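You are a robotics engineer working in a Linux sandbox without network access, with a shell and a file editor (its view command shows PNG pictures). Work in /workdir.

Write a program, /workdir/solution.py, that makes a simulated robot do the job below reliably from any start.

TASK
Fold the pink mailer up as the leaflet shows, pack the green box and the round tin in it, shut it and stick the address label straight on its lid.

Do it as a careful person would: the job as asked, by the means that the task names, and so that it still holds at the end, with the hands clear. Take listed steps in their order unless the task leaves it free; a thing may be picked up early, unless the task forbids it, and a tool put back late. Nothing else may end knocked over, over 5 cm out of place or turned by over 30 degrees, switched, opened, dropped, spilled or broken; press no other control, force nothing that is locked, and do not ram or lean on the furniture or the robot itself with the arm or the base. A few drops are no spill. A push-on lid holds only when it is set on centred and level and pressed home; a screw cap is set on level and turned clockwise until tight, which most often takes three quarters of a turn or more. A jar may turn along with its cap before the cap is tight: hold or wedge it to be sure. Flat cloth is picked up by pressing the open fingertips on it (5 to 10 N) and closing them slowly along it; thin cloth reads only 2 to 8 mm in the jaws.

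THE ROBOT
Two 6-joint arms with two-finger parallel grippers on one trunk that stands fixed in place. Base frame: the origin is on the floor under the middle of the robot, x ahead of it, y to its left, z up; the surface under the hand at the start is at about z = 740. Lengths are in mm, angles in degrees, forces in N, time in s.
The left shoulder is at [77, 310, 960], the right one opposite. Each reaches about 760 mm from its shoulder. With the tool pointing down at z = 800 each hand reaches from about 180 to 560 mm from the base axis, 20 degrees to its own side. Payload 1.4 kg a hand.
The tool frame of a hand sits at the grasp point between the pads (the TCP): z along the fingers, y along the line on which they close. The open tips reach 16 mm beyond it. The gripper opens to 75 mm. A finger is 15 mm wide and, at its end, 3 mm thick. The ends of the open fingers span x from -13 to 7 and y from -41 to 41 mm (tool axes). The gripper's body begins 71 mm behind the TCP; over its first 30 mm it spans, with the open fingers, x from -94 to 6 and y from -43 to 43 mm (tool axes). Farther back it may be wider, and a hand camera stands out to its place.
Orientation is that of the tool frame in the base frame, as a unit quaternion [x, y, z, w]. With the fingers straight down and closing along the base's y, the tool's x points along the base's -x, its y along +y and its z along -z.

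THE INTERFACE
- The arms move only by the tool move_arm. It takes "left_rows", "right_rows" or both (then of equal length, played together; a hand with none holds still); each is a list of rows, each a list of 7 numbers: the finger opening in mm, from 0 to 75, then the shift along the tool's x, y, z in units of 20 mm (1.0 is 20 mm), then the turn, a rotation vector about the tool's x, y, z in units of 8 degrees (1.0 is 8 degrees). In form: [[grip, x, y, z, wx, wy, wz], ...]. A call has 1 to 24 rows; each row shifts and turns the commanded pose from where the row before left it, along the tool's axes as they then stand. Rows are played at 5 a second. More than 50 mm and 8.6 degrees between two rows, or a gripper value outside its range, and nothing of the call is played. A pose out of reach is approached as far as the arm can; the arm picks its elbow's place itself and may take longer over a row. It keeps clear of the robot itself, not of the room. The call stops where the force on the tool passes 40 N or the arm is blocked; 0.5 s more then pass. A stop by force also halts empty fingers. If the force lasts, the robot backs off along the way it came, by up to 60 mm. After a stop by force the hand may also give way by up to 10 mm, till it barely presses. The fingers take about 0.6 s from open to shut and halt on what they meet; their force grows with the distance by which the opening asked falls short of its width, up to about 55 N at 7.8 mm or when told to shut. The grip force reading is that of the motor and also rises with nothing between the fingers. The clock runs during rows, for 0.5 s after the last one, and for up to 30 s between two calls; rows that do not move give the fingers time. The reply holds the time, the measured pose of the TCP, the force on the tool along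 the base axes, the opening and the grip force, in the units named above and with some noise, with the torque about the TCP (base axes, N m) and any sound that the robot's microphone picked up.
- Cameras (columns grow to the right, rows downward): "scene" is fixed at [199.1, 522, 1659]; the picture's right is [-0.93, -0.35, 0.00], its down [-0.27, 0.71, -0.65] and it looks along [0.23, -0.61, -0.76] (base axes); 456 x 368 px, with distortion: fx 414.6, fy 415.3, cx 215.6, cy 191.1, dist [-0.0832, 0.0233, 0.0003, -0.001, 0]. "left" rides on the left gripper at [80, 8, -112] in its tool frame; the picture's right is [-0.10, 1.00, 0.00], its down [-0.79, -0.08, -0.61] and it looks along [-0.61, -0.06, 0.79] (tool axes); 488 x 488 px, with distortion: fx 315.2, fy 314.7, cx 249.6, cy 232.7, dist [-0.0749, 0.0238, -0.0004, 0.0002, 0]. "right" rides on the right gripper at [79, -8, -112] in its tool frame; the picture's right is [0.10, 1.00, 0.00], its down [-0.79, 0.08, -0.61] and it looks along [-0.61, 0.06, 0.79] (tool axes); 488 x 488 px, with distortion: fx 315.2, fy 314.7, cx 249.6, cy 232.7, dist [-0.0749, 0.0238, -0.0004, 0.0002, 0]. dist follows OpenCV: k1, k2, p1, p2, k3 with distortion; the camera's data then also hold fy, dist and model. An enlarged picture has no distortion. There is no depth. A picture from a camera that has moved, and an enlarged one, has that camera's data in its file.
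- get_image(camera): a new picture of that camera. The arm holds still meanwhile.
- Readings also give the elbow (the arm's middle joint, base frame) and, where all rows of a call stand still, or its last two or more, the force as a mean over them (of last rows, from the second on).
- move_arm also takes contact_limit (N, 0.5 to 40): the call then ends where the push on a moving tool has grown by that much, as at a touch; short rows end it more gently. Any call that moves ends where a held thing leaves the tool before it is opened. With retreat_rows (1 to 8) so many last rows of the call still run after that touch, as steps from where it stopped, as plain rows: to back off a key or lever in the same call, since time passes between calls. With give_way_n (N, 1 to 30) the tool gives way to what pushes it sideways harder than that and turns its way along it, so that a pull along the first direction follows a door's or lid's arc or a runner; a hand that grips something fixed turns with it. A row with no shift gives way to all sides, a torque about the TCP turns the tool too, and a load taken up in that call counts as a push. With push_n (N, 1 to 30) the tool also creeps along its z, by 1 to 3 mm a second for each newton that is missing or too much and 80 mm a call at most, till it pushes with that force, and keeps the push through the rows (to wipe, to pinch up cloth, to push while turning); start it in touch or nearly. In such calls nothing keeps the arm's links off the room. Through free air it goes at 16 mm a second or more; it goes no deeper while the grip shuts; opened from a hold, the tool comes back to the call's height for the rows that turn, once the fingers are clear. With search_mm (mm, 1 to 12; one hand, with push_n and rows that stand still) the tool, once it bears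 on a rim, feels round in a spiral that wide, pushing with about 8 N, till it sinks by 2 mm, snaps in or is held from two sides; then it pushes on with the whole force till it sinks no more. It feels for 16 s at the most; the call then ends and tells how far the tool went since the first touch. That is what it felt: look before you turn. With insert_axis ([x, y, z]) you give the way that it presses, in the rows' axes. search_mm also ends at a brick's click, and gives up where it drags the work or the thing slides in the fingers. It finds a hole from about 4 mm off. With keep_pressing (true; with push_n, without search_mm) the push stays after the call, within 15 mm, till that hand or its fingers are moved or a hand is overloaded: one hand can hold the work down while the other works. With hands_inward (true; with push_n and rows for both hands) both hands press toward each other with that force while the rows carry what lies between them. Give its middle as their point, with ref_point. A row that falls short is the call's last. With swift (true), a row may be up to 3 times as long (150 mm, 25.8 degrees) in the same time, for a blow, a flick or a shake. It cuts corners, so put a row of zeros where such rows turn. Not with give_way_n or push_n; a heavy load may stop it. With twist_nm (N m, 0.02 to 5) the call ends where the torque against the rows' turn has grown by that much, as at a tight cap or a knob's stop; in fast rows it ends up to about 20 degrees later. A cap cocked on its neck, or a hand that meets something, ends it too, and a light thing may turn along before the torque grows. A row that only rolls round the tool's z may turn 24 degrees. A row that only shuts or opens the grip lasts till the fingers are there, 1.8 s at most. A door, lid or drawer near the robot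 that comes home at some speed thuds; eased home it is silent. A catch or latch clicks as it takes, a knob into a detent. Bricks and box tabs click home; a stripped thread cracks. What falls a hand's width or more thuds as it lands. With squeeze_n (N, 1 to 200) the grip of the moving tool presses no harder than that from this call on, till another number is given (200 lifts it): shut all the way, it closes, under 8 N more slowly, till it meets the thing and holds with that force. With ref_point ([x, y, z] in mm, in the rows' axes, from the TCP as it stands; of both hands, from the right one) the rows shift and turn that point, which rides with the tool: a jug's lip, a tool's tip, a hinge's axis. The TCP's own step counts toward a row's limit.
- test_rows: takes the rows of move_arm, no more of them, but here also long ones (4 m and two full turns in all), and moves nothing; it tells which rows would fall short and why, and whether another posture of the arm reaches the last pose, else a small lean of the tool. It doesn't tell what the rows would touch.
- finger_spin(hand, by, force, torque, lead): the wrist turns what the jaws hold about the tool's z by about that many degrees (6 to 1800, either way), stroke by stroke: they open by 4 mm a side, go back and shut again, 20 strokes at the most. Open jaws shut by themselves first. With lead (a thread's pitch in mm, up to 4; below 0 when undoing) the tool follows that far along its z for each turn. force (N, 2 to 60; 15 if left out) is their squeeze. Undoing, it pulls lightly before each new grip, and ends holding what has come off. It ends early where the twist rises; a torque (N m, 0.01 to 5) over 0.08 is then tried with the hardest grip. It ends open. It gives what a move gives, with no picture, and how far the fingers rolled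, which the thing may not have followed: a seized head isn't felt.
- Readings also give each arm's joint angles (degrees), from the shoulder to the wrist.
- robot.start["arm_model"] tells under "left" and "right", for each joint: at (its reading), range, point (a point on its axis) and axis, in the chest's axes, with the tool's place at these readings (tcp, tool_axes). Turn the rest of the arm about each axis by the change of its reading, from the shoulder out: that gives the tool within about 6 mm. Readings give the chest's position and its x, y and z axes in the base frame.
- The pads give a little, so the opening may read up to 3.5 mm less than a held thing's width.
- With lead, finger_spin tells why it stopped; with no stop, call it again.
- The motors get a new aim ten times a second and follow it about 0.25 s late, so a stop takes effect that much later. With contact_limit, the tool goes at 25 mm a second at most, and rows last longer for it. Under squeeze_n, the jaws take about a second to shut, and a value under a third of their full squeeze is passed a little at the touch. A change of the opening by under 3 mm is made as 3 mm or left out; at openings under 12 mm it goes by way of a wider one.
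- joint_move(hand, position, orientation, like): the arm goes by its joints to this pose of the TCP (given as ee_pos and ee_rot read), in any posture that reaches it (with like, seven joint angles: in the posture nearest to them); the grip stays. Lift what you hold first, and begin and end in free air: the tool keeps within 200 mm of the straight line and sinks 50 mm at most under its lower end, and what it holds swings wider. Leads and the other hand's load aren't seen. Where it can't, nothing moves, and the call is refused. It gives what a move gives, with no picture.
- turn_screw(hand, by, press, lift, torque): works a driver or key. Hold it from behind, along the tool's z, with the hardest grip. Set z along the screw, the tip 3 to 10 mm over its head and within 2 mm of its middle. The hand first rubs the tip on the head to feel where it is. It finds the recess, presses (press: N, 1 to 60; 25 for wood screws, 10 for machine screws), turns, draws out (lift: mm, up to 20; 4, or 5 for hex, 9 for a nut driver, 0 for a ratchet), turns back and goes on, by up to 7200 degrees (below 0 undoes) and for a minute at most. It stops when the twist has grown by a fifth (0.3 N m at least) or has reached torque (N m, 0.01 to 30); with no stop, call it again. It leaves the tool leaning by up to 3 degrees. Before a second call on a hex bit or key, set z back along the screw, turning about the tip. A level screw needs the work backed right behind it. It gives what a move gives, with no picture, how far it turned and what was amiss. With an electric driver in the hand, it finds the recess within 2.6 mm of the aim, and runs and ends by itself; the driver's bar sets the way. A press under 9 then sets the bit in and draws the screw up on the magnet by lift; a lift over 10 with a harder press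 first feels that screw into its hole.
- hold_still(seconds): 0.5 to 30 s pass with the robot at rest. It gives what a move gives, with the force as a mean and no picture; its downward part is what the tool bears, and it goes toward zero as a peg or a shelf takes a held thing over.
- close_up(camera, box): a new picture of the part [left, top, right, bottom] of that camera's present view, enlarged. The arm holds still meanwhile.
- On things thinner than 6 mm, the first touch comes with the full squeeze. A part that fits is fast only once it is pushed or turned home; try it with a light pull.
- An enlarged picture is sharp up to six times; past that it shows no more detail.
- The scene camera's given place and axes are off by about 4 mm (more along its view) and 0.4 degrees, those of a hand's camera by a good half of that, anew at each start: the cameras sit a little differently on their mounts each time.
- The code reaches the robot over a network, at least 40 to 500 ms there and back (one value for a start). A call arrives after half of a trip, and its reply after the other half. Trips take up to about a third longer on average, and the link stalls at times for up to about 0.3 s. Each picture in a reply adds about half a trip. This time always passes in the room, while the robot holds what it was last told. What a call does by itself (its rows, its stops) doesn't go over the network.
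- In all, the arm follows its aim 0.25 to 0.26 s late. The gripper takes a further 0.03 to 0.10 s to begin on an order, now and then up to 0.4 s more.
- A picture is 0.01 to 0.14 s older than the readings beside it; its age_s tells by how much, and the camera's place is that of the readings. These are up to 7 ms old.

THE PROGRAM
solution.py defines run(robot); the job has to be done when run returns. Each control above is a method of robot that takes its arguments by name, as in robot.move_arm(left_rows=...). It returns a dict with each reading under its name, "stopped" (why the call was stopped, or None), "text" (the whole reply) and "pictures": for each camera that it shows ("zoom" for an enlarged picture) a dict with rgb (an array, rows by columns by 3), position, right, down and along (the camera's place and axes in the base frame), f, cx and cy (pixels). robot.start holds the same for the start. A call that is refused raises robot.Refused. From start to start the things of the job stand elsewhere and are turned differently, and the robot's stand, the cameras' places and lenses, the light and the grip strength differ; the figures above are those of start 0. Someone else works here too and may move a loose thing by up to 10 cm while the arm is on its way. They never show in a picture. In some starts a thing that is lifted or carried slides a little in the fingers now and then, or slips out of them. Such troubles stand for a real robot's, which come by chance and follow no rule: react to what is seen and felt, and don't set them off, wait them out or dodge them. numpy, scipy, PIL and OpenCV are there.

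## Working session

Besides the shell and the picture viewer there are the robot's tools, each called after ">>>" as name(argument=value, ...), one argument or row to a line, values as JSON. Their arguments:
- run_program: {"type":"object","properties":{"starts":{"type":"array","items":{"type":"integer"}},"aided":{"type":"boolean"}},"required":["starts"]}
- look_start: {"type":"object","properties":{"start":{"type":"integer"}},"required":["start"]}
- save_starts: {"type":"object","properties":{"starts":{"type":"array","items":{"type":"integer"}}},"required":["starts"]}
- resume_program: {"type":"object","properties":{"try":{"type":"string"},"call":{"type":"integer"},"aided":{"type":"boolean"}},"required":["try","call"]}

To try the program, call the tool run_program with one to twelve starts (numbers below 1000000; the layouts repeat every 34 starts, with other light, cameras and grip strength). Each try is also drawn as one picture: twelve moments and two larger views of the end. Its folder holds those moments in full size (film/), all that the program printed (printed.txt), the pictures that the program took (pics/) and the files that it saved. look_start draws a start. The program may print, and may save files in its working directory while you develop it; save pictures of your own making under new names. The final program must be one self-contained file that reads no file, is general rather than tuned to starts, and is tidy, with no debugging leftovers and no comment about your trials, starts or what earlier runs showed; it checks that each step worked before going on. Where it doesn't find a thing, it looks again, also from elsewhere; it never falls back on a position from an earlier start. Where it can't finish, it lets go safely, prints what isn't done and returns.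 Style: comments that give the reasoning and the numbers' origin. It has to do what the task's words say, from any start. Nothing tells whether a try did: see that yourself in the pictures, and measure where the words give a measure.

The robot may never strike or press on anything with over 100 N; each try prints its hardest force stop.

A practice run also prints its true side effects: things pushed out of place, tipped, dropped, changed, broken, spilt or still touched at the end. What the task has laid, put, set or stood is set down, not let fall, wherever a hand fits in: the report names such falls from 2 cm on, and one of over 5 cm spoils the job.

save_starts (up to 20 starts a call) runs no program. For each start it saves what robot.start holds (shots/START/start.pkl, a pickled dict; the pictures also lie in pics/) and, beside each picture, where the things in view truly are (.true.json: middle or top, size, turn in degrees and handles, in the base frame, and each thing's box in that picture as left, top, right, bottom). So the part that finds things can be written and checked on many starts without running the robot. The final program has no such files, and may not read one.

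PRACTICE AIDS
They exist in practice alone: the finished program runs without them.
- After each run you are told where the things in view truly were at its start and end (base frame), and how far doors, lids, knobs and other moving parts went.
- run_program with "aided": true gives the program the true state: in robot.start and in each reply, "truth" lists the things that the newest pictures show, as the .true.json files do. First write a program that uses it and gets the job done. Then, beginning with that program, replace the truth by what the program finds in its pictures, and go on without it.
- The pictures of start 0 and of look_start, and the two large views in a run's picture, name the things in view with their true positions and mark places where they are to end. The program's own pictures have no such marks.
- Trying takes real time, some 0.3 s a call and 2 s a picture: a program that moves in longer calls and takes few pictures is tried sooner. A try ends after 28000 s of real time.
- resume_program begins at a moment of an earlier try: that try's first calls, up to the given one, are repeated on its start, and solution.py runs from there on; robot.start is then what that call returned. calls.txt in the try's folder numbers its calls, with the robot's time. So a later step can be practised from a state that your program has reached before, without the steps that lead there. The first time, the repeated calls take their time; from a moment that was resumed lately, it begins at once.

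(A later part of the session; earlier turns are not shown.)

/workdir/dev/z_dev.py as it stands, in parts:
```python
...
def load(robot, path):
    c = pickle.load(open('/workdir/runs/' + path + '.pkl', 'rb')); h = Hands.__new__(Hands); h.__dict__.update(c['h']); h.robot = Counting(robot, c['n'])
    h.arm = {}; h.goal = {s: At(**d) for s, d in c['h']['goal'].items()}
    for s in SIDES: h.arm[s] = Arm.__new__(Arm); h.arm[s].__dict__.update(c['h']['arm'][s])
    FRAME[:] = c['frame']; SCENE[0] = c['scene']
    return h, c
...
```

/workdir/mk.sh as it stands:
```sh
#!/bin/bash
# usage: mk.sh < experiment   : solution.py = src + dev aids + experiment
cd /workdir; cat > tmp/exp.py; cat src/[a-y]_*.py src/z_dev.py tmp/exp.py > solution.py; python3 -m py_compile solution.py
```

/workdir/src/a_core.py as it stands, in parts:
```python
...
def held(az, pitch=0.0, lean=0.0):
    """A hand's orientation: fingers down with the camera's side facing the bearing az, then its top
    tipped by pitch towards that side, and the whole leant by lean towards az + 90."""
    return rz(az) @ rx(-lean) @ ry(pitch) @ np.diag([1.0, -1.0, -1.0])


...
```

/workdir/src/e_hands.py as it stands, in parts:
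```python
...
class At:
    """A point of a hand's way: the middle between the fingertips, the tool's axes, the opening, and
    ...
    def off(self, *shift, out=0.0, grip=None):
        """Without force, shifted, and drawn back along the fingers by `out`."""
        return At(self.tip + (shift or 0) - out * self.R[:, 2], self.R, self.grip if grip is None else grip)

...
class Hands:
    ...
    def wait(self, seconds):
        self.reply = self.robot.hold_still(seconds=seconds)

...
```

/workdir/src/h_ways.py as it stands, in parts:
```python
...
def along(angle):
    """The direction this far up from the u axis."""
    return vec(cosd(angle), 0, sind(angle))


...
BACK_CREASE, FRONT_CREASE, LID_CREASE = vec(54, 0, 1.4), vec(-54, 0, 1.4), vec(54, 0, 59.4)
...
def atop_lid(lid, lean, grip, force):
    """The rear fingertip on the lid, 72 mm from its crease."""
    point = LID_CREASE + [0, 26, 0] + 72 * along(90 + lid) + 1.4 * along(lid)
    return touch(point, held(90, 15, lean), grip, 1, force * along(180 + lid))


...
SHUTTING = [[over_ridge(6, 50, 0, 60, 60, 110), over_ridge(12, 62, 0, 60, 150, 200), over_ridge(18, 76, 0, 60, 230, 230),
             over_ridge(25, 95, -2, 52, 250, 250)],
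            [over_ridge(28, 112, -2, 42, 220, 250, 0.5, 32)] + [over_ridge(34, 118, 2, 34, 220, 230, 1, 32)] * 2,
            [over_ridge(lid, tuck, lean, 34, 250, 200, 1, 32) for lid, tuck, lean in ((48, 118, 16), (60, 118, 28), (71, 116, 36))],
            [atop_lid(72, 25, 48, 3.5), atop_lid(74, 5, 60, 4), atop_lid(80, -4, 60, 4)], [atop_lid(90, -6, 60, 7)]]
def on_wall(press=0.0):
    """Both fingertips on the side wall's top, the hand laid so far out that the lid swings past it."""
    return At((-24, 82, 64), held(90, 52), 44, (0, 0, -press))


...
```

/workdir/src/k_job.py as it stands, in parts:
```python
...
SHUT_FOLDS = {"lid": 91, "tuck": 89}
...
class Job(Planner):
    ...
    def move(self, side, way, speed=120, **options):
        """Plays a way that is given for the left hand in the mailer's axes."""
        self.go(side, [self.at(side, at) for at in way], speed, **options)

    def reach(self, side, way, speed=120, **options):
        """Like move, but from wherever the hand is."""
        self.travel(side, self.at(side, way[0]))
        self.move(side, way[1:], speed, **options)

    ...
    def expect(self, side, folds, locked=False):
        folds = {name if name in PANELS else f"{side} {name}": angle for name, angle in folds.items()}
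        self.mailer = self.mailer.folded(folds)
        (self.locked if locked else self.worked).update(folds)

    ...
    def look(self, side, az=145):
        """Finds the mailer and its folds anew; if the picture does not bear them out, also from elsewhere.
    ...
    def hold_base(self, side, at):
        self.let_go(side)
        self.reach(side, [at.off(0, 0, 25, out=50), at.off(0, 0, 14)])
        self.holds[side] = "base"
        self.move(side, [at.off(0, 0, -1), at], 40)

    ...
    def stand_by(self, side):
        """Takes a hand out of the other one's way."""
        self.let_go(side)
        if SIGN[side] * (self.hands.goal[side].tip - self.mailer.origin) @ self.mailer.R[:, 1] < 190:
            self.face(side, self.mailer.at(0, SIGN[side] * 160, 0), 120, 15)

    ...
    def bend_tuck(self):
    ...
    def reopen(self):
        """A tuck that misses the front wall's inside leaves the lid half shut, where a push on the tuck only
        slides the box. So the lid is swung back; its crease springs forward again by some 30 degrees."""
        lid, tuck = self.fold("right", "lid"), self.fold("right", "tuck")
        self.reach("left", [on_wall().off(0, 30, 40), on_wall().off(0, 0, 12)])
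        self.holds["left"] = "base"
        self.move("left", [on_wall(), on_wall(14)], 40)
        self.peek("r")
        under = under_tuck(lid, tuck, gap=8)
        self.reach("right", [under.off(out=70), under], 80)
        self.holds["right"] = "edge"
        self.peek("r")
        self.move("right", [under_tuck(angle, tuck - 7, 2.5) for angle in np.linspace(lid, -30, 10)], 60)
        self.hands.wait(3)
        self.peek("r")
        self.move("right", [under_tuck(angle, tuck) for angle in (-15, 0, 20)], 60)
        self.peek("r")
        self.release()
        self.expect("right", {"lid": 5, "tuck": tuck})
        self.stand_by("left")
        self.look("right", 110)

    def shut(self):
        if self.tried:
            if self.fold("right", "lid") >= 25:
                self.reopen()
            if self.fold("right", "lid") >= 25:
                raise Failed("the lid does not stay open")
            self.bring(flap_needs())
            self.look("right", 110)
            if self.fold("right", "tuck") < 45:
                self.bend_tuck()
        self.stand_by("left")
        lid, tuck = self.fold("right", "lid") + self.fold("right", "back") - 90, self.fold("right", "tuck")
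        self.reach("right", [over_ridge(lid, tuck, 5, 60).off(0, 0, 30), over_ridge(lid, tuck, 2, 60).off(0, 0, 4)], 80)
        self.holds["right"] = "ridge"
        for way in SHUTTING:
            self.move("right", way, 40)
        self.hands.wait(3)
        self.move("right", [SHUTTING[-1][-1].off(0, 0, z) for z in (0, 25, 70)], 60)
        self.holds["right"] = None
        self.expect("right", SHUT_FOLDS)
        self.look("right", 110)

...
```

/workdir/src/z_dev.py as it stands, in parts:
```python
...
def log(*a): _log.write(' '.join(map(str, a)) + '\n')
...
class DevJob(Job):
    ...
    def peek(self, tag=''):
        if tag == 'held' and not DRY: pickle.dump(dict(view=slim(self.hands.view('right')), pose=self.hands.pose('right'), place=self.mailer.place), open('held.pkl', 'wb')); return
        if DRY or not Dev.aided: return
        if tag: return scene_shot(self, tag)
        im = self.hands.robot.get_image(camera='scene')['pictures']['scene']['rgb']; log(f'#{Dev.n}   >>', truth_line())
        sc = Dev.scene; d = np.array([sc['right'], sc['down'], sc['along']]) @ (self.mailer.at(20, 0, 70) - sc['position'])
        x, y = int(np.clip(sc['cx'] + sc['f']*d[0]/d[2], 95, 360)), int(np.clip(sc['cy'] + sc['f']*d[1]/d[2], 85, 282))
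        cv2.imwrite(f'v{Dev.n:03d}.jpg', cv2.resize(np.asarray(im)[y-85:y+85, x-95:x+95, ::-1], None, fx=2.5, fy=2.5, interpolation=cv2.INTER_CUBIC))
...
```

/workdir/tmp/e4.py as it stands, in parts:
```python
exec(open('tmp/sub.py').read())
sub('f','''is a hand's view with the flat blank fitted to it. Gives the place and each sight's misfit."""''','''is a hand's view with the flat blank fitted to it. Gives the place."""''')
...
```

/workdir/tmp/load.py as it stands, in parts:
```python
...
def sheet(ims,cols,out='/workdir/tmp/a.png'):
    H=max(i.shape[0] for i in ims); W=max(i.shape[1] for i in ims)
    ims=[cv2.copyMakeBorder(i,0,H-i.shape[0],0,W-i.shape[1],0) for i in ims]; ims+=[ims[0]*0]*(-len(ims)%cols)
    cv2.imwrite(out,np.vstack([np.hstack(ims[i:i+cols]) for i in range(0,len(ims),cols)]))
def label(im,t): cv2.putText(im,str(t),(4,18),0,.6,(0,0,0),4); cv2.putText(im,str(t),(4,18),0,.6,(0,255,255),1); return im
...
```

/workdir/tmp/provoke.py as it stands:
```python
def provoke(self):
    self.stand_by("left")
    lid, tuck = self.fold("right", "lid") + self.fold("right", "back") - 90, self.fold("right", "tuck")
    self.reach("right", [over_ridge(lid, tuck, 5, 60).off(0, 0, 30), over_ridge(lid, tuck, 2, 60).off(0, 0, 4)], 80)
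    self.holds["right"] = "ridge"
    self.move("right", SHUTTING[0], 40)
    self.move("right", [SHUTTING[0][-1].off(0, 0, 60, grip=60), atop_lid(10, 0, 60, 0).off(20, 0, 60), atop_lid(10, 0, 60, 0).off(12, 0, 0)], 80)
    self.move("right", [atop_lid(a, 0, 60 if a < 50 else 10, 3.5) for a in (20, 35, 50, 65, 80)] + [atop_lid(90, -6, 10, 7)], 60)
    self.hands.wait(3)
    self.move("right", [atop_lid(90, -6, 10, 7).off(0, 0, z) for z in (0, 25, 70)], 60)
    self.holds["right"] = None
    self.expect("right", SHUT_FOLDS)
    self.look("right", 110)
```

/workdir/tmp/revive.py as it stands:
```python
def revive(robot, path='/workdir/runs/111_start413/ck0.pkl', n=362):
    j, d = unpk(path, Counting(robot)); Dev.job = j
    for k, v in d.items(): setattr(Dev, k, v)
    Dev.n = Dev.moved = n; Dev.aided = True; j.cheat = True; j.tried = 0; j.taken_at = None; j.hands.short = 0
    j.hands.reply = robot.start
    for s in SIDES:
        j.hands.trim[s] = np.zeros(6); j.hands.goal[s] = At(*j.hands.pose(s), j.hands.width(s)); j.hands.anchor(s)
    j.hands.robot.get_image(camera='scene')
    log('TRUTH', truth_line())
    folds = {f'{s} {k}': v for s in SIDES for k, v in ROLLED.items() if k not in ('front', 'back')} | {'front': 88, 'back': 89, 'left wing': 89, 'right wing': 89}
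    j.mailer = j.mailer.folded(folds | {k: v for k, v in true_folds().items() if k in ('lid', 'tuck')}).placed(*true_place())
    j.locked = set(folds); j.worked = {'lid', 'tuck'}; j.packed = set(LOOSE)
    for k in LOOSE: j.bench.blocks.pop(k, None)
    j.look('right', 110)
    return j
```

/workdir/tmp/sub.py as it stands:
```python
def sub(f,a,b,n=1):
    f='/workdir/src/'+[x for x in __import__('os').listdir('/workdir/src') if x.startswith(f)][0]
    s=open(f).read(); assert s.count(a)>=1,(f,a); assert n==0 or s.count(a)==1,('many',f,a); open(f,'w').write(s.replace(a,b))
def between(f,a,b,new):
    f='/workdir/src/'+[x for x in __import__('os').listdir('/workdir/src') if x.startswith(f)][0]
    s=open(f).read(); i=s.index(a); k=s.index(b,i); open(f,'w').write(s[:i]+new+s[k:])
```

```bash
cd /workdir && cat > tmp/lg.sh <<'E'
#!/bin/bash
cd /workdir; cut -c1-260 runs/$1/log.txt | sed -E 's/ [LR](fe|be|o|t|i)=[0-9-]+//g; s/\?[A-Za-z,]*//; s/_run_module_as_main\/_run_code//' | grep -v travel/travel
python3 - "$1" <<'P'
exec(open('tmp/load.py').read())
fs=sorted(glob.glob(f'runs/{sys.argv[1]}/v*.jpg'))
if fs: sheet([label(cv2.resize(cv2.imread(f),(400,320)),f.split('/')[-1]) for f in fs],4,'tmp/s1.png')
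P
E
chmod +x tmp/lg.sh; tmp/lg.sh 113_start413
```

```text
TRUTH [375.7 -27.5 -13.3] tilt 0 F=90 lid=2 tuck=41 Lw=88 Rw=89 
#370 LOOK r sup 0.82 err [ 1.  0. -0.] {} moved [0. 0. 0.] true [375.7 -27.5 -13.3] tilt 0 F=90 lid=2 tuck=41 Lw=88 Rw=89  | 0.2s
#372 615.1 _run_code/provoke R2 at [ 53.  -26.5 195.2] d [-1.3 -0.5 -0.1] r [-0.2  0.  -0.2] F [-3.7 -4.5 -0.8] w 60.0 
#373 618.8 _run_code/provoke R12 at [ 12.5 -28.3 130.8] d [ 8.4 -2.3 -5.2] r [-0.6 -1.3 -0.7] F [-0.8 -0.5  4.7] w 51.2 
#374 621.4 _run_code/provoke R10 at [ 21.7 -27.3 133.2] d [-3.2 -1.3  2.6] r [ 0.   0.5 -0.4] F [-0.8  0.3  4.4] w 58.4 
    ! stopped in row 12 (right hand): the held thing left the tool; the commanded pose is now the measured one
#375 624.6 _run_code/provoke R13 at [ -4.1 -25.6 106. ] d [18.9  0.4 44.7] r [  0.6 -10.   -0.2] F [-0.6  0.7  0.8] w 9.2 stopped in row 12 (right hand): the held thing left the tool; the commanded pose is now the measured one
#376 626.0 _run_code/provoke L1 at [-74.1 234.9 159.6] d [0.4 0.8 1.3] r [-0.1 -0.   0.1] F [-1.4 -0.6 -0.9] 
#376 626.0 _run_code/provoke R4 at [  2.4 -23.4 101.1] d [25.3  2.6 39.8] r [ 1.8 -6.6 -0.7] F [-1.1 -5.6 25.1] w 9.2 
#378 632.1 _run_code/provoke R10 at [-22.1 -29.3 128.3] d [ 0.8 -3.3 -3. ] r [-0.3  0.2 -0.1] F [-1.3 -1.7 -2. ] w 9.0 
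#384 LOOK r sup 0.90 err [1. 0. 0.] {} moved [-56.  -7.   2.] true [319.8 -34.2 -11.3] tilt 0 F=90 lid=6 tuck=104 Lw=88 Rw=88  | 3.3s
   PLAN [320.5 -33.8 -11.1] -> [368.  -33.5 -15. ] cost 4 () 1.2s
   PLAN [320.5 -33.8 -11.1] -> [368.  -33.5 -15. ] cost 4 () 1.2s
#386 646.1 carry/hold_front R4 at [-56.2 -44.3  37.8] d [0.3 0.7 0.4] r [-0.2 -0.1  0.1] F [-0.8 -3.2  2.8] w 30.0 
#387 648.3 carry/hold_front R5 at [-57.9 -46.6  35.1] d [-2.6 -1.6 -2.3] r [-0.6  0.8 -0.5] F [-1.6 -0.9  5.9] w 2.6 g 51 
#388 649.6 carry/shift R2 at [-55.8 -45.6  36.7] d [-0.6 -0.6 -2.7] r [-0.7  0.6 -0.4] F [ 2.2  2.7 -1.8] w 2.6 g 51 
#389 651.2 carry/shift R5 at [-58.8 -45.8  35.8] d [-3.5 -0.8 -3.6] r [-0.7  0.9  0.1] F [-1.3  0.3  0. ] w 2.6 g 51 
#390 652.1 bring/carry R2 at [-60.  -46.3  34.4] d [-4.7 -1.3 -3. ] r [-0.7  1.   0. ] F [ 0.2 -0.  12. ] w 2.6 g 51 
#391 654.6 stand_by/let_go R8 at [-55.8 -96.6 112.3] d [1.5 1.9 0.5] r [ 0.  -0.1  0. ] F [-0.2  0.9 -1.7] w 35.6 
#395 LOOK r sup 0.84 err [ 1. -0. -1.] {} moved [-5.  3.  1.] true [362.8 -30.7 -14.3] tilt 0 lid=6 tuck=103 Lw=88 Rw=88  | 0.1s
#397 660.4 _run_code/shut R2 at [ 37.  -28.  156.6] d [-1.3 -2.  -1. ] r [-0.3  0.4  0.1] F [-1.1  0.9  1.7] w 60.0 
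#398 664.2 _run_code/shut R14 at [ 19.2 -30.6 124.5] d [ 15.   -4.6 -11.4] r [-1.6 -2.7 -0.1] F [-0.4 -0.8  0.8] w 51.2 
    ! stopped in row 5 (right hand): the held thing left the tool; the commanded pose is now the measured one
#399 666.0 _run_code/shut R5 at [ -6.7 -34.4 109.2] d [-3.2 -8.4 -9.4] r [-1.9  1.3 -0.1] F [-0.  -1.4 -0.4] w 34.6 stopped in row 5 (right hand): the held thing left the tool; the commanded pose is now the measured one
#400 667.0 _run_code/shut L1 at [-70.2 239.3 157.4] d [-0.6  0.8 -0.9] r [-0.1  0.1  0.1] F [2.1 0.9 0.1] 
#400 667.0 _run_code/shut R2 at [-10.2 -33.9 109.3] d [-6.8 -7.9 -9.3] r [-1.9  1.5 -0.1] F [ 1.2  1.  -1.2] w 34.2 
#401 669.9 _run_code/shut R9 at [-26.4 -28.   73.4] d [ 1.7 -2.   2.1] r [ 0.5 -0.5 -0.6] F [-1.3 -4.3  5.3] w 34.2 
#402 671.9 _run_code/shut R7 at [-33. -24.  87.] d [13.6  2.  11.6] r [ 0.2 -3.7 -0.6] F [-2.4 -6.1 10. ] w 60.4 
#403 672.9 _run_code/shut R2 at [-26.4 -22.5  84.8] d [21.5  3.5 20.9] r [ 0.9 -6.  -0.6] F [ 0.4 -2.3 16.9] w 60.4 
#405 679.0 _run_code/shut R10 at [-44.7 -27.5 135.2] d [ 3.1 -1.5  1.3] r [-0.2 -0.9  0.2] F [ 0.5 -0.4 -2.2] w 60.2 
#411 LOOK r sup 0.90 err [ 0. -0. -0.] {} moved [-63.  13.  -0.] true [300.6 -17.5 -15.3] tilt 0 lid=9 tuck=95 Lw=88 Rw=88  | 3.1s
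```

View /workdir/runs/113_start413/film.png

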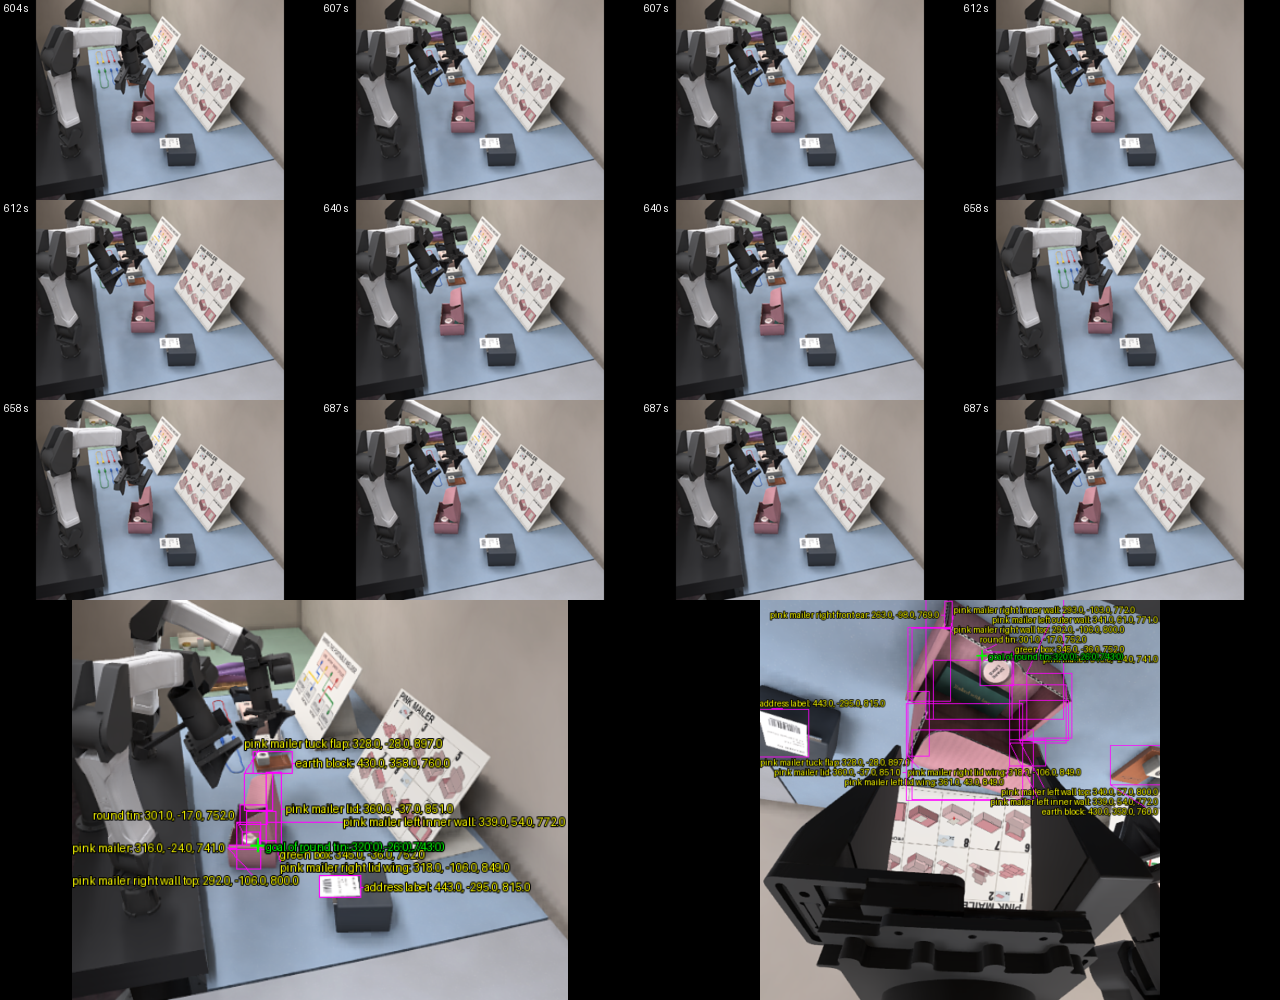

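```bash
cd /workdir && python3 - <<'E'
exec(open('tmp/sub.py').read())
sub('k','''        self.reach("left", [on_wall().off(0, 30, 40), on_wall().off(0, 0, 12)])
        self.holds["left"] = "base"
        self.move("left", [on_wall(), on_wall(14)], 40)
        self.peek("r")
''','''        self.hold_base("left", on_wall(14))
        self.peek("r")
''')
sub('k','''                self.bend_tuck()
        self.stand_by("left")
''','''                self.bend_tuck()
            self.hold_base("left", on_wall(14))
        else:
            self.stand_by("left")
''')
sub('k','''        for way in SHUTTING:
            self.move("right", way, 40)
''','''        for way in SHUTTING:
            self.move("right", way, 40)
            self.peek("s")
''')
sub('k','''        self.holds["right"] = None
        self.expect("right", SHUT_FOLDS)
''','''        self.holds["right"] = None
        self.stand_by("left")
        self.expect("right", SHUT_FOLDS)
''')
E
cat >> tmp/provoke.py <<'E'
def provoke_b(self):
    self.hold_base("left", on_wall(14)); self.peek('p')
    self.reach("right", [atop_lid(0, -15, 0, 0).off(25, 0, 60), atop_lid(0, -15, 0, 0).off(15, 0, 0)], 80)
    self.holds["right"] = "ridge"
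    self.move("right", [atop_lid(a, -15 + a / 6, 0, 3.5) for a in (5, 20, 35, 50, 65, 80)] + [atop_lid(90, 0, 0, 7)], 60)
    self.hands.wait(3); self.peek('p')
    self.move("right", [atop_lid(90, 0, 0, 7).off(0, 0, z) for z in (0, 25, 70)], 60)
    self.holds["right"] = None
    self.stand_by("left")
    self.expect("right", SHUT_FOLDS)
    self.look("right", 110)
E
(cat tmp/revive.py tmp/provoke.py; cat <<'E'
def run(robot):
    j = revive(robot)
    try:
        provoke_b(j)
        j.tried = 1
        j.shut()
    except Exception: log(traceback.format_exc())
E
) | ./mk.sh
```

```text
(no output)
```

>>> resume_program(
  try="110_start413",
  call=362,
  aided=true,
)

```text
start 413: the program ran to its end; ended at 617 s after 12 calls; force stops 0; side effects: mo mailer left roll is still touched; picture: runs/114_start413/film.png
truly, at the start (base frame, mm): pink mailer middle [338.0, -79.0, 741.0], turned -88.0 degrees; green box middle [502.0, 187.0, 749.0], turned -137.0 degrees; pink mailer inside top [342.0, -79.0, 743.0], turned -88.0 degrees; round tin middle [325.0, 218.0, 748.0], turned -100.0 degrees; address label middle [443.0, -295.0, 815.0], turned -103.0 degrees; pink mailer right outer wall middle [342.0, -197.0, 741.0], turned to -0.0 degrees (shut 90.0, open 0.0); pink mailer right wall top middle [343.0, -229.0, 741.0], turned to 0.0 degrees (shut 90.0, open 0.0); pink mailer right back ear middle [423.0, -185.0, 741.0], turned to 0.0 degrees (shut 90.0, open 0.0); pink mailer right inner wall middle [344.0, -261.0, 741.0], turned to 0.0 degrees (shut 90.0, open 0.0); pink mailer right front ear middle [260.0, -191.0, 741.0], turned to -0.0 degrees (shut 90.0, open 0.0); pink mailer back wall middle [421.0, -76.0, 741.0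], turned to -0.0 degrees (shut 90.0, open 0.0); pink mailer left inner wall middle [331.0, 102.0, 741.0], turned to 0.0 degrees (shut 90.0, open 0.0); label feeder middle [485.0, -305.0, 777.0], turned -103.0 degrees; pink mailer front wall middle [255.0, -82.0, 741.0], turned to 0.0 degrees (shut 90.0, open 0.0); pink mailer left wall top middle [332.0, 70.0, 741.0], turned to 0.0 degrees (shut 90.0, open 0.0); pink mailer right lid wing middle [506.0, -171.0, 741.0], turned to 0.0 degrees (shut 90.0, open 0.0)
truly, at the end (base frame, mm): pink mailer middle [391.0, -35.0, 741.0], turned -104.0 degrees; green box middle [421.0, -41.0, 752.0], turned 76.0 degrees; pink mailer inside top [394.0, -36.0, 743.0], turned -104.0 degrees; round tin middle [371.0, -28.0, 751.0], turned -23.0 degrees; address label middle [443.0, -295.0, 815.0], turned -103.0 degrees; pink mailer left wall top middle [411.0, 47.0, 800.0], turned to 81.8 degrees (shut 90.0, open 0.0); pink mailer left front ear middle [382.0, 55.0, 769.0], turned to 90.0 degrees (shut 90.0, open 0.0); pink mailer left outer wall middle [412.0, 50.0, 771.0], turned to 90.3 degrees (shut 90.0, open 0.0); pink mailer left inner wall middle [411.0, 43.0, 772.0], turned to 97.4 degrees (shut 90.0, open 0.0); pink mailer left lid wing middle [440.0, 33.0, 852.0], turned to 88.5 degrees (shut 90.0, open 0.0); pink mailer front wall middle [338.0, -22.0, 770.0], turned to 89.5 degrees (shut 90.0, open 0.0); pink mailer lid middle [441.0, -48.0, 852.0], turned to 1.5 degrees (shut 90.0, open 0.0); pink mailer back wall middle [443.0, -48.0, 771.0], turned to 90.2 degrees (shut 90.0, open 0.0); pink mailer tuck flap middle [423.0, -43.0, 923.0], turned to 40.9 degrees (shut 90.0, open 0.0); pink mailer right wall top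 middle [370.0, -118.0, 800.0], turned to 81.5 degrees (shut 90.0, open 0.0); pink mailer right inner wall middle [371.0, -114.0, 772.0], turned to 97.7 degrees (shut 90.0, open 0.0)
truly, parts that move: pink mailer right outer wall turns from 90 (shut) to 0 (open) degrees: -0 at the start, -0 to 89.6 on the way, 89.6 at the end; pink mailer right wall top turns from 90 (shut) to 0 (open) degrees: 0 at the start, 0 to 81.5 on the way, 81.5 at the end; pink mailer right back ear turns from 90 (shut) to 0 (open) degrees: 0 at the start, 0 to 0 on the way, 0 at the end; pink mailer right inner wall turns from 90 (shut) to 0 (open) degrees: 0 at the start, 0 to 97.7 on the way, 97.7 at the end; pink mailer right front ear turns from 90 (shut) to 0 (open) degrees: -0 at the start, -0 to 89.5 on the way, 89.5 at the end; pink mailer back wall turns from 90 (shut) to 0 (open) degrees: -0 at the start, -0 to 90.2 on the way, 90.2 at the end; pink mailer left inner wall turns from 90 (shut) to 0 (open) degrees: 0 at the start, 0 to 97.5 on the way, 97.4 at the end; pink mailer front wall turns from 90 (shut) to 0 (open) degrees: 0 at the start, 0 to 89.5 on the way, 89.5 at the end
```

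```bash
cd /workdir; tmp/lg.sh 114_start413
```

```text
TRUTH [375.7 -27.5 -13.3] tilt 0 F=90 lid=2 tuck=41 Lw=88 Rw=89 
#370 LOOK r sup 0.83 err [ 0.  0. -0.] {} moved [0. 0. 0.] true [375.7 -27.5 -13.3] tilt 0 F=90 lid=2 tuck=41 Lw=88 Rw=89  | 0.1s
#372 614.6 provoke_b/hold_base L3 at [-26.1  82.   78.5] d [-2.1 -0.   0.5] r [ 0.1  0.4 -0. ] F [-5.   1.5  2.4] w 44.4 
#373 616.8 provoke_b/hold_base L8 at [-28.2  83.   62. ] d [-4.2  1.  -2. ] r [0.3 1.1 0. ] F [ 4.3  0.8 15.1] w 44.2 
#374   >> p [375.7 -27.5 -13.3] tilt 0 F=90 B=90 lid=2 tuck=41 Lw=88 
   ! travel: the right hand has no free way to [448. -71. 931.] margin -16 gaps [170.1 109.5 107.6 164.8  30.9] from [169.9 119.2 153.8 174.5 137.9]
Traceback (most recent call last):
  File "solution.py", line 2544, in run
    provoke_b(j)
    ~~~~~~~~~^^^
  File "solution.py", line 2532, in provoke_b
    self.reach("right", [atop_lid(0, -15, 0, 0).off(25, 0, 60), atop_lid(0, -15, 0, 0).off(15, 0, 0)], 80)
    ~~~~~~~~~~^^^^^^^^^^^^^^^^^^^^^^^^^^^^^^^^^^^^^^^^^^^^^^^^^^^^^^^^^^^^^^^^^^^^^^^^^^^^^^^^^^^^^^^^^^^^
  File "solution.py", line 1560, in reach
    self.travel(side, self.at(side, way[0]))
    ~~~~~~~~~~~^^^^^^^^^^^^^^^^^^^^^^^^^^^^^
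  File "solution.py", line 2436, in travel
    try: super().travel(side, goal)
         ~~~~~~~~~~~~~~^^^^^^^^^^^^
  File "solution.py", line 1255, in travel
    raise Failed(f"the {side} hand has no free way to {np.round(goal.tip)}")
<run_path>.Failed: the right hand has no free way to [448. -71. 931.]
```

View /workdir/tmp/s1.png

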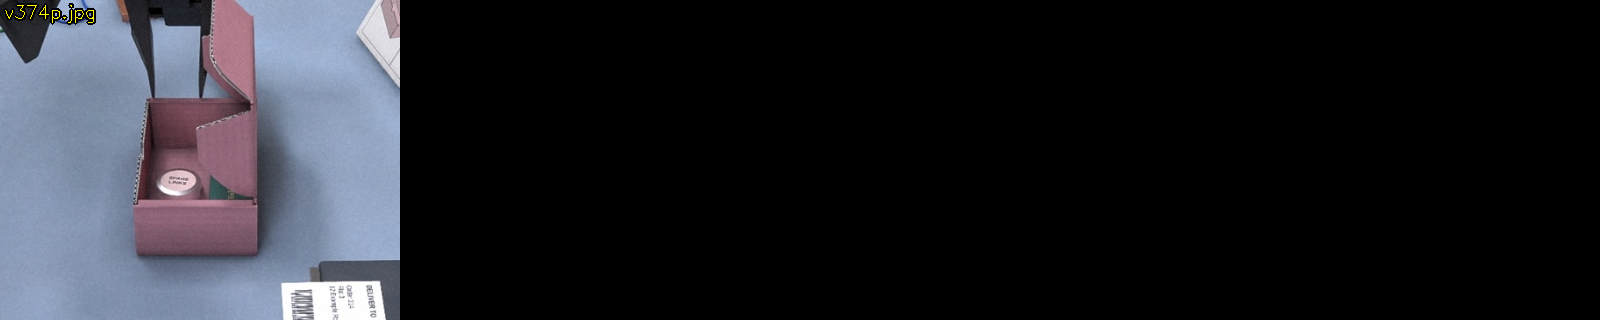

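```bash
cd /workdir && sed -i 's/At((-24, 82, 64), held(90, 52), 44/At((-20, 82, 64), held(90, 52), 42/' src/h_ways.py && python3 - <<'E'
s=open('tmp/provoke.py').read()
s=s[:s.index('def provoke_b')]+'''def provoke_b(self):
    def at(a, f, gap=4): return At(LID_CREASE + [0, 40, 0] + 80 * along(90 + a) + (gap + 3) * along(a), held(90, 35), 0, f * along(180 + a))
    self.hold_base("left", on_wall(14))
    self.reach("right", [at(0, 0, 20).off(out=50), at(0, 0, 15)], 80)
    self.holds["right"] = "ridge"
    self.move("right", [at(a, 3.5) for a in (5, 20, 35, 50, 65, 80)] + [at(90, 7)], 60)
    self.hands.wait(3); self.peek('p')
    self.move("right", [at(90, 7).off(0, 0, z) for z in (0, 25, 70)], 60)
    self.holds["right"] = None
    self.stand_by("left")
    self.expect("right", SHUT_FOLDS)
    self.look("right", 110)
'''
open('tmp/provoke.py','w').write(s)
E
(cat tmp/revive.py tmp/provoke.py; cat <<'E'
def run(robot):
    j = revive(robot)
    try:
        provoke_b(j)
        j.tried = 1
        j.shut()
    except Exception: log(traceback.format_exc())
E
) | ./mk.sh
```

```text
(no output)
```

>>> resume_program(
  try="110_start413",
  call=362,
  aided=true,
)

```text
start 413: the program ran to its end; ended at 731 s after 79 calls; force stops 0; side effects: none; picture: runs/115_start413/film.png
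truly, at the start (base frame, mm): pink mailer middle [338.0, -79.0, 741.0], turned -88.0 degrees; green box middle [502.0, 187.0, 749.0], turned -137.0 degrees; pink mailer inside top [342.0, -79.0, 743.0], turned -88.0 degrees; round tin middle [325.0, 218.0, 748.0], turned -100.0 degrees; address label middle [443.0, -295.0, 815.0], turned -103.0 degrees; pink mailer right outer wall middle [342.0, -197.0, 741.0], turned to -0.0 degrees (shut 90.0, open 0.0); pink mailer right wall top middle [343.0, -229.0, 741.0], turned to 0.0 degrees (shut 90.0, open 0.0); pink mailer right back ear middle [423.0, -185.0, 741.0], turned to 0.0 degrees (shut 90.0, open 0.0); pink mailer right inner wall middle [344.0, -261.0, 741.0], turned to 0.0 degrees (shut 90.0, open 0.0); pink mailer right front ear middle [260.0, -191.0, 741.0], turned to -0.0 degrees (shut 90.0, open 0.0); pink mailer back wall middle [421.0, -76.0, 741.0], turned to -0.0 degrees (shut 90.0, open 0.0); pink mailer left inner wall middle [331.0, 102.0, 741.0], turned to 0.0 degrees (shut 90.0, open 0.0); label feeder middle [485.0, -305.0, 777.0], turned -103.0 degrees; pink mailer front wall middle [255.0, -82.0, 741.0], turned to 0.0 degrees (shut 90.0, open 0.0); pink mailer left wall top middle [332.0, 70.0, 741.0], turned to 0.0 degrees (shut 90.0, open 0.0); pink mailer right lid wing middle [506.0, -171.0, 741.0], turned to 0.0 degrees (shut 90.0, open 0.0)
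truly, at the end (base frame, mm): pink mailer middle [346.0, -47.0, 741.0], turned -102.0 degrees; green box middle [372.0, -52.0, 752.0], turned 81.0 degrees; round tin middle [328.0, -46.0, 752.0], turned -20.0 degrees; address label middle [443.0, -295.0, 815.0], turned -103.0 degrees; pink mailer left wall top middle [364.0, 36.0, 800.0], turned to 82.2 degrees (shut 90.0, open 0.0); pink mailer left outer wall middle [365.0, 40.0, 771.0], turned to 89.6 degrees (shut 90.0, open 0.0); pink mailer left inner wall middle [363.0, 33.0, 772.0], turned to 97.1 degrees (shut 90.0, open 0.0); pink mailer left lid wing middle [363.0, 29.0, 776.0], turned to 89.0 degrees (shut 90.0, open 0.0); pink mailer right wall top middle [329.0, -130.0, 800.0], turned to 81.5 degrees (shut 90.0, open 0.0); earth block middle [430.0, 358.0, 760.0], turned -90.0 degrees; pink mailer right front ear middle [299.0, -124.0, 769.0], turned to 89.5 degrees (shut 90.0, open 0.0); pink mailer front wall middle [293.0, -36.0, 770.0], turned to 89.1 degrees (shut 90.0, open 0.0); pink mailer lid middle [347.0, -47.0, 797.0], turned to 91.2 degrees (shut 90.0, open 0.0); pink mailer tuck flap middle [296.0, -36.0, 769.0], turned to 88.3 degrees (shut 90.0, open 0.0); pink mailer right lid wing middle [331.0, -123.0, 776.0], turned to 89.0 degrees (shut 90.0, open 0.0); pink mailer right inner wall middle [330.0, -127.0, 772.0], turned to 97.7 degrees (shut 90.0, open 0.0)
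truly, parts that move: pink mailer right outer wall turns from 90 (shut) to 0 (open) degrees: -0 at the start, -0 to 89.6 on the way, 89.6 at the end; pink mailer right wall top turns from 90 (shut) to 0 (open) degrees: 0 at the start, 0 to 81.5 on the way, 81.5 at the end; pink mailer right back ear turns from 90 (shut) to 0 (open) degrees: 0 at the start, 0 to 0 on the way, 0 at the end; pink mailer right inner wall turns from 90 (shut) to 0 (open) degrees: 0 at the start, 0 to 97.7 on the way, 97.7 at the end; pink mailer right front ear turns from 90 (shut) to 0 (open) degrees: -0 at the start, -0 to 89.5 on the way, 89.5 at the end; pink mailer back wall turns from 90 (shut) to 0 (open) degrees: -0 at the start, -0 to 91.3 on the way, 91.3 at the end; pink mailer left inner wall turns from 90 (shut) to 0 (open) degrees: 0 at the start, 0 to 97.5 on the way, 97.1 at the end; pink mailer front wall turns from 90 (shut) to 0 (open) degrees: 0 at the start, 0 to 89.6 on the way, 89.1 at the end
```

```bash
cd /workdir; tmp/lg.sh 115_start413
```

```text
TRUTH [375.7 -27.5 -13.3] tilt 0 F=90 lid=2 tuck=41 Lw=88 Rw=89 
#370 LOOK r sup 0.83 err [ 0.  0. -0.] {} moved [0. 0. 0.] true [375.7 -27.5 -13.3] tilt 0 F=90 lid=2 tuck=41 Lw=88 Rw=89  | 0.2s
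#372 614.5 provoke_b/hold_base L3 at [-21.8  83.   78.2] d [-1.8  1.   0.2] r [0.2 0.7 0. ] F [ 4.7  1.9 -0.5] w 42.4 
#373 616.6 provoke_b/hold_base L8 at [-24.4  83.3  62.3] d [-4.4  1.3 -1.7] r [ 0.7  0.9 -0.1] F [ 1.4 -0.1 15.9] w 42.2 
#375 621.0 _run_code/provoke_b R4 at [ 71.3 -41.  137.1] d [-0.7 -1.  -2.3] r [-0.2  0.3 -0.2] F [-0.6 -1.1  2.9] w 0.0 
#376 624.4 _run_code/provoke_b R14 at [-23.2 -53.2  58.2] d [  2.8 -13.2  -8.2] r [-2.9  0.1 -1.9] F [ 2.5 -1.5  4.4] w 0.0 
#378   >> p [314.7 -23.3 -47.3] tilt 0 F=90 B=91 lid=18 Lw=88 Rw=88 
#379 630.6 _run_code/provoke_b R10 at [-23.7 -39.7 138.2] d [2.3 0.3 1.8] r [ 0.2 -0.6 -0.1] F [ 0.5 -0.7 -2. ] w 0.0 
#380 633.6 stand_by/let_go L12 at [-21.4 145.9 128.7] d [-1.4  0.8  0.5] r [-0.2  0.  -0.1] F [-6.  -2.1 -0.7] w 42.4 
#386 LOOK r sup 0.78 err [ 2. -0.  0.] {} moved [-71.   6. -38.] true [305.7 -21.4 -51.3] tilt 0 lid=6 tuck=40 Lw=88 Rw=88  | 2.9s
   PLAN [307.5 -21.6 -51.2] -> [368.  -29.5 -15. ] cost 8 () 1.2s
   PLAN [307.5 -21.6 -51.2] -> [368.  -29.5 -15. ] cost 8 () 1.2s
#389 650.6 carry/hold_front L4 at [-57.8  45.4  36.6] d [-1.3  0.4 -0.7] r [ 0.1 -0.  -0.2] F [-0.5 -0.2  2.3] w 29.8 
#390 652.2 carry/hold_front L5 at [-57.   46.2  35. ] d [-1.8  1.2 -2.3] r [ 0.1  0.3 -0.1] F [-1.8  0.4  5.3] w 2.6 g 51 
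#391 653.2 carry/shift L2 at [-55.1  43.8  38.4] d [ 0.2 -1.2 -1. ] r [ 0.   0.3 -0.1] F [-2.2 -1.8 -0.9] w 2.6 g 51 
#392 655.4 carry/shift L8 at [-59.   45.6  36.6] d [-3.8  0.6 -2.8] r [ 0.1  1.  -0. ] F [ 1.3 -0.3  0.3] w 2.6 g 51 
#393 656.4 bring/carry L2 at [-59.9  46.7  34.6] d [-4.6  1.7 -2.7] r [0.3 1.3 0. ] F [ 0.3 -0.7  6.7] w 2.6 g 51 
#394 658.8 stand_by/let_go L8 at [-56.3  99.1 113.5] d [1.  0.6 1.7] r [-0.1 -0.5 -0.1] F [-0.3 -0.6 -1.6] w 35.6 
#397 663.7 carry/hold_front R4 at [-54.7 -44.1  37.2] d [ 1.9  0.9 -0.1] r [-0.3  0.1 -0. ] F [ 0.3 -1.5  1.9] w 29.6 
#398 665.9 carry/hold_front R5 at [-56.7 -45.9  36.5] d [-1.5 -0.9 -0.9] r [-0.3  0.6 -0.3] F [-2.  -0.   4.2] w 2.6 g 51 
#399 668.4 stand_by/let_go R8 at [-58.2 -97.  112.5] d [-0.9  1.5  0.7] r [ 0.2 -0.4  0. ] F [-0.3  0.3 -2.5] w 35.6 
#403 LOOK r sup 0.87 err [0. 1. 0.] {} moved [-3. -2. -0.] true [364.8 -31.7 -15.3] tilt 0 lid=5 tuck=40 Lw=88 Rw=88  | 0.2s
#405 674.1 bend_tuck/hold_tuck R3 at [ 17.7 -24.9 187.5] d [0.9 1.1 0.6] r [ 0.1  0.3 -0.2] F [-4.7 -7.3 -3.6] w 40.2 
#406 675.9 bend_tuck/hold_tuck R6 at [ 58.2 -24.9 198.3] d [ 4.2  1.1 -0.1] r [ 1.1 -0.  -0.2] F [-4.1 -5.6  2.1] w 2.0 g 51 
#407 679.2 shut/bend_tuck R14 at [ 10.  -25.9 163.4] d [ 1.4  0.1 -5.5] r [0.2 1.  0.8] F [0.2 0.8 5.4] w 2.0 g 51 
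#409 686.6 shut/bend_tuck R10 at [  3.3 -40.9 213.9] d [ 1.4 -4.5 -1.6] r [-0.6  0.1 -0.1] F [ 1.   0.7 -0.8] w 30.0 
#414 LOOK r sup 0.74 err [ 2.  1. -0.] {} moved [-19.  -7.   6.] true [345.9 -37.9  -9.3] tilt 0 F=89 lid=4 tuck=39 Lw=88 Rw=88  | 1.6s
#416 694.6 shut/hold_base L3 at [-20.3  82.2  76.9] d [-0.3  0.2 -1.1] r [-0.1  0.2 -0.1] F [-2.6  1.5  2.1] w 42.0 
#417 696.8 shut/hold_base L8 at [-24.2  82.   62.6] d [-4.2  0.  -1.4] r [ 0.4  1.  -0.3] F [ 0.2  0.3 14.6] w 41.8 
#419 700.1 _run_code/shut R2 at [ 48.6 -24.4 194.1] d [-3.5  1.6 -0.9] r [0.  0.3 0.4] F [4.6 2.9 2.4] w 59.8 
#420 703.6 _run_code/shut R12 at [ 11.  -29.  128.3] d [ 6.9 -3.  -7.6] r [-0.9 -1.1 -0.3] F [-1.1 -0.3  3.3] w 51.2 
#421   >> s [345.9 -37.9  -9.3] tilt 0 F=89 lid=17 tuck=114 Lw=88 Rw=88 
    ! stopped in row 5 (right hand): the held thing left the tool; the commanded pose is now the measured one
#422 705.6 _run_code/shut R5 at [  8.4 -27.7 122.9] d [11.8 -1.7  4.3] r [-0.2 -2.9 -0.3] F [-0.5 -0.3  2.3] w 33.6 stopped in row 5 (right hand): the held thing left the tool; the commanded pose is now the measured one
#423 707.4 _run_code/shut L6 at [-71.1 123.5   9.8] d [-51.1  41.5 -54.2] r [13.3 11.7  2.6] F [ 2.2 -0.3  0. ] w 42.0 
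#423 707.4 _run_code/shut R2 at [ -3.6 -27.3 118.1] d [-0.2 -1.3 -0.5] r [-0.1 -0.5  0.2] F [1.8 0.2 5. ] w 33.8 
#424   >> s [345.9 -38.9  -9.3] tilt 0 lid=30 tuck=125 Lw=88 Rw=88 
#425 709.9 _run_code/shut R9 at [-35.4 -26.3  69.3] d [-7.3 -0.3 -2.1] r [-0.2  1.1  0.2] F [ 1.5 -0.5  4.9] w 33.8 
#426   >> s [343.9 -37.9 -10.3] tilt 0 F=90 lid=72 tuck=119 Lw=88 Rw=88 
#427 712.0 _run_code/shut R7 at [-57.4 -27.2  71.6] d [-10.9  -1.2  -3.8] r [-0.7  1.9  0.5] F [-1.6 -2.1  2.8] w 60.4 
#428   >> s [332.8 -36.1 -12.3] tilt 0 F=89 lid=81 tuck=97 Lw=89 Rw=89 
#429 713.3 _run_code/shut R2 at [-57.8 -26.4  61.4] d [-10.   -0.4  -2.5] r [-0.2  1.7  0.6] F [0.8 0.1 8.1] w 60.2 
#430   >> s [331.8 -36.1 -12.3] tilt 0 F=89 lid=91 tuck=88 Lw=89 Rw=89 
#432 719.5 _run_code/shut R10 at [-54.2 -25.4 133.5] d [-6.4  0.6 -0.5] r [0.1 1.2 0.3] F [-2.7 -3.7 -1.6] w 60.4 
#433 722.5 stand_by/let_go L12 at [-22.7 149.2 124.3] d [-2.7  4.2 -3.9] r [2.3 1.4 0.4] F [-3.  -0.4 -2.2] w 42.0 
#441 LOOK r sup 0.84 err [ 1.  0. -0.] {lid: 14, tuck: -7} moved [-17.  -3.  -2.] true [330.9 -40.1 -11.3] tilt 0 F=89 lid=91 tuck=88 Lw=89 Rw=89  | 1.3s
```

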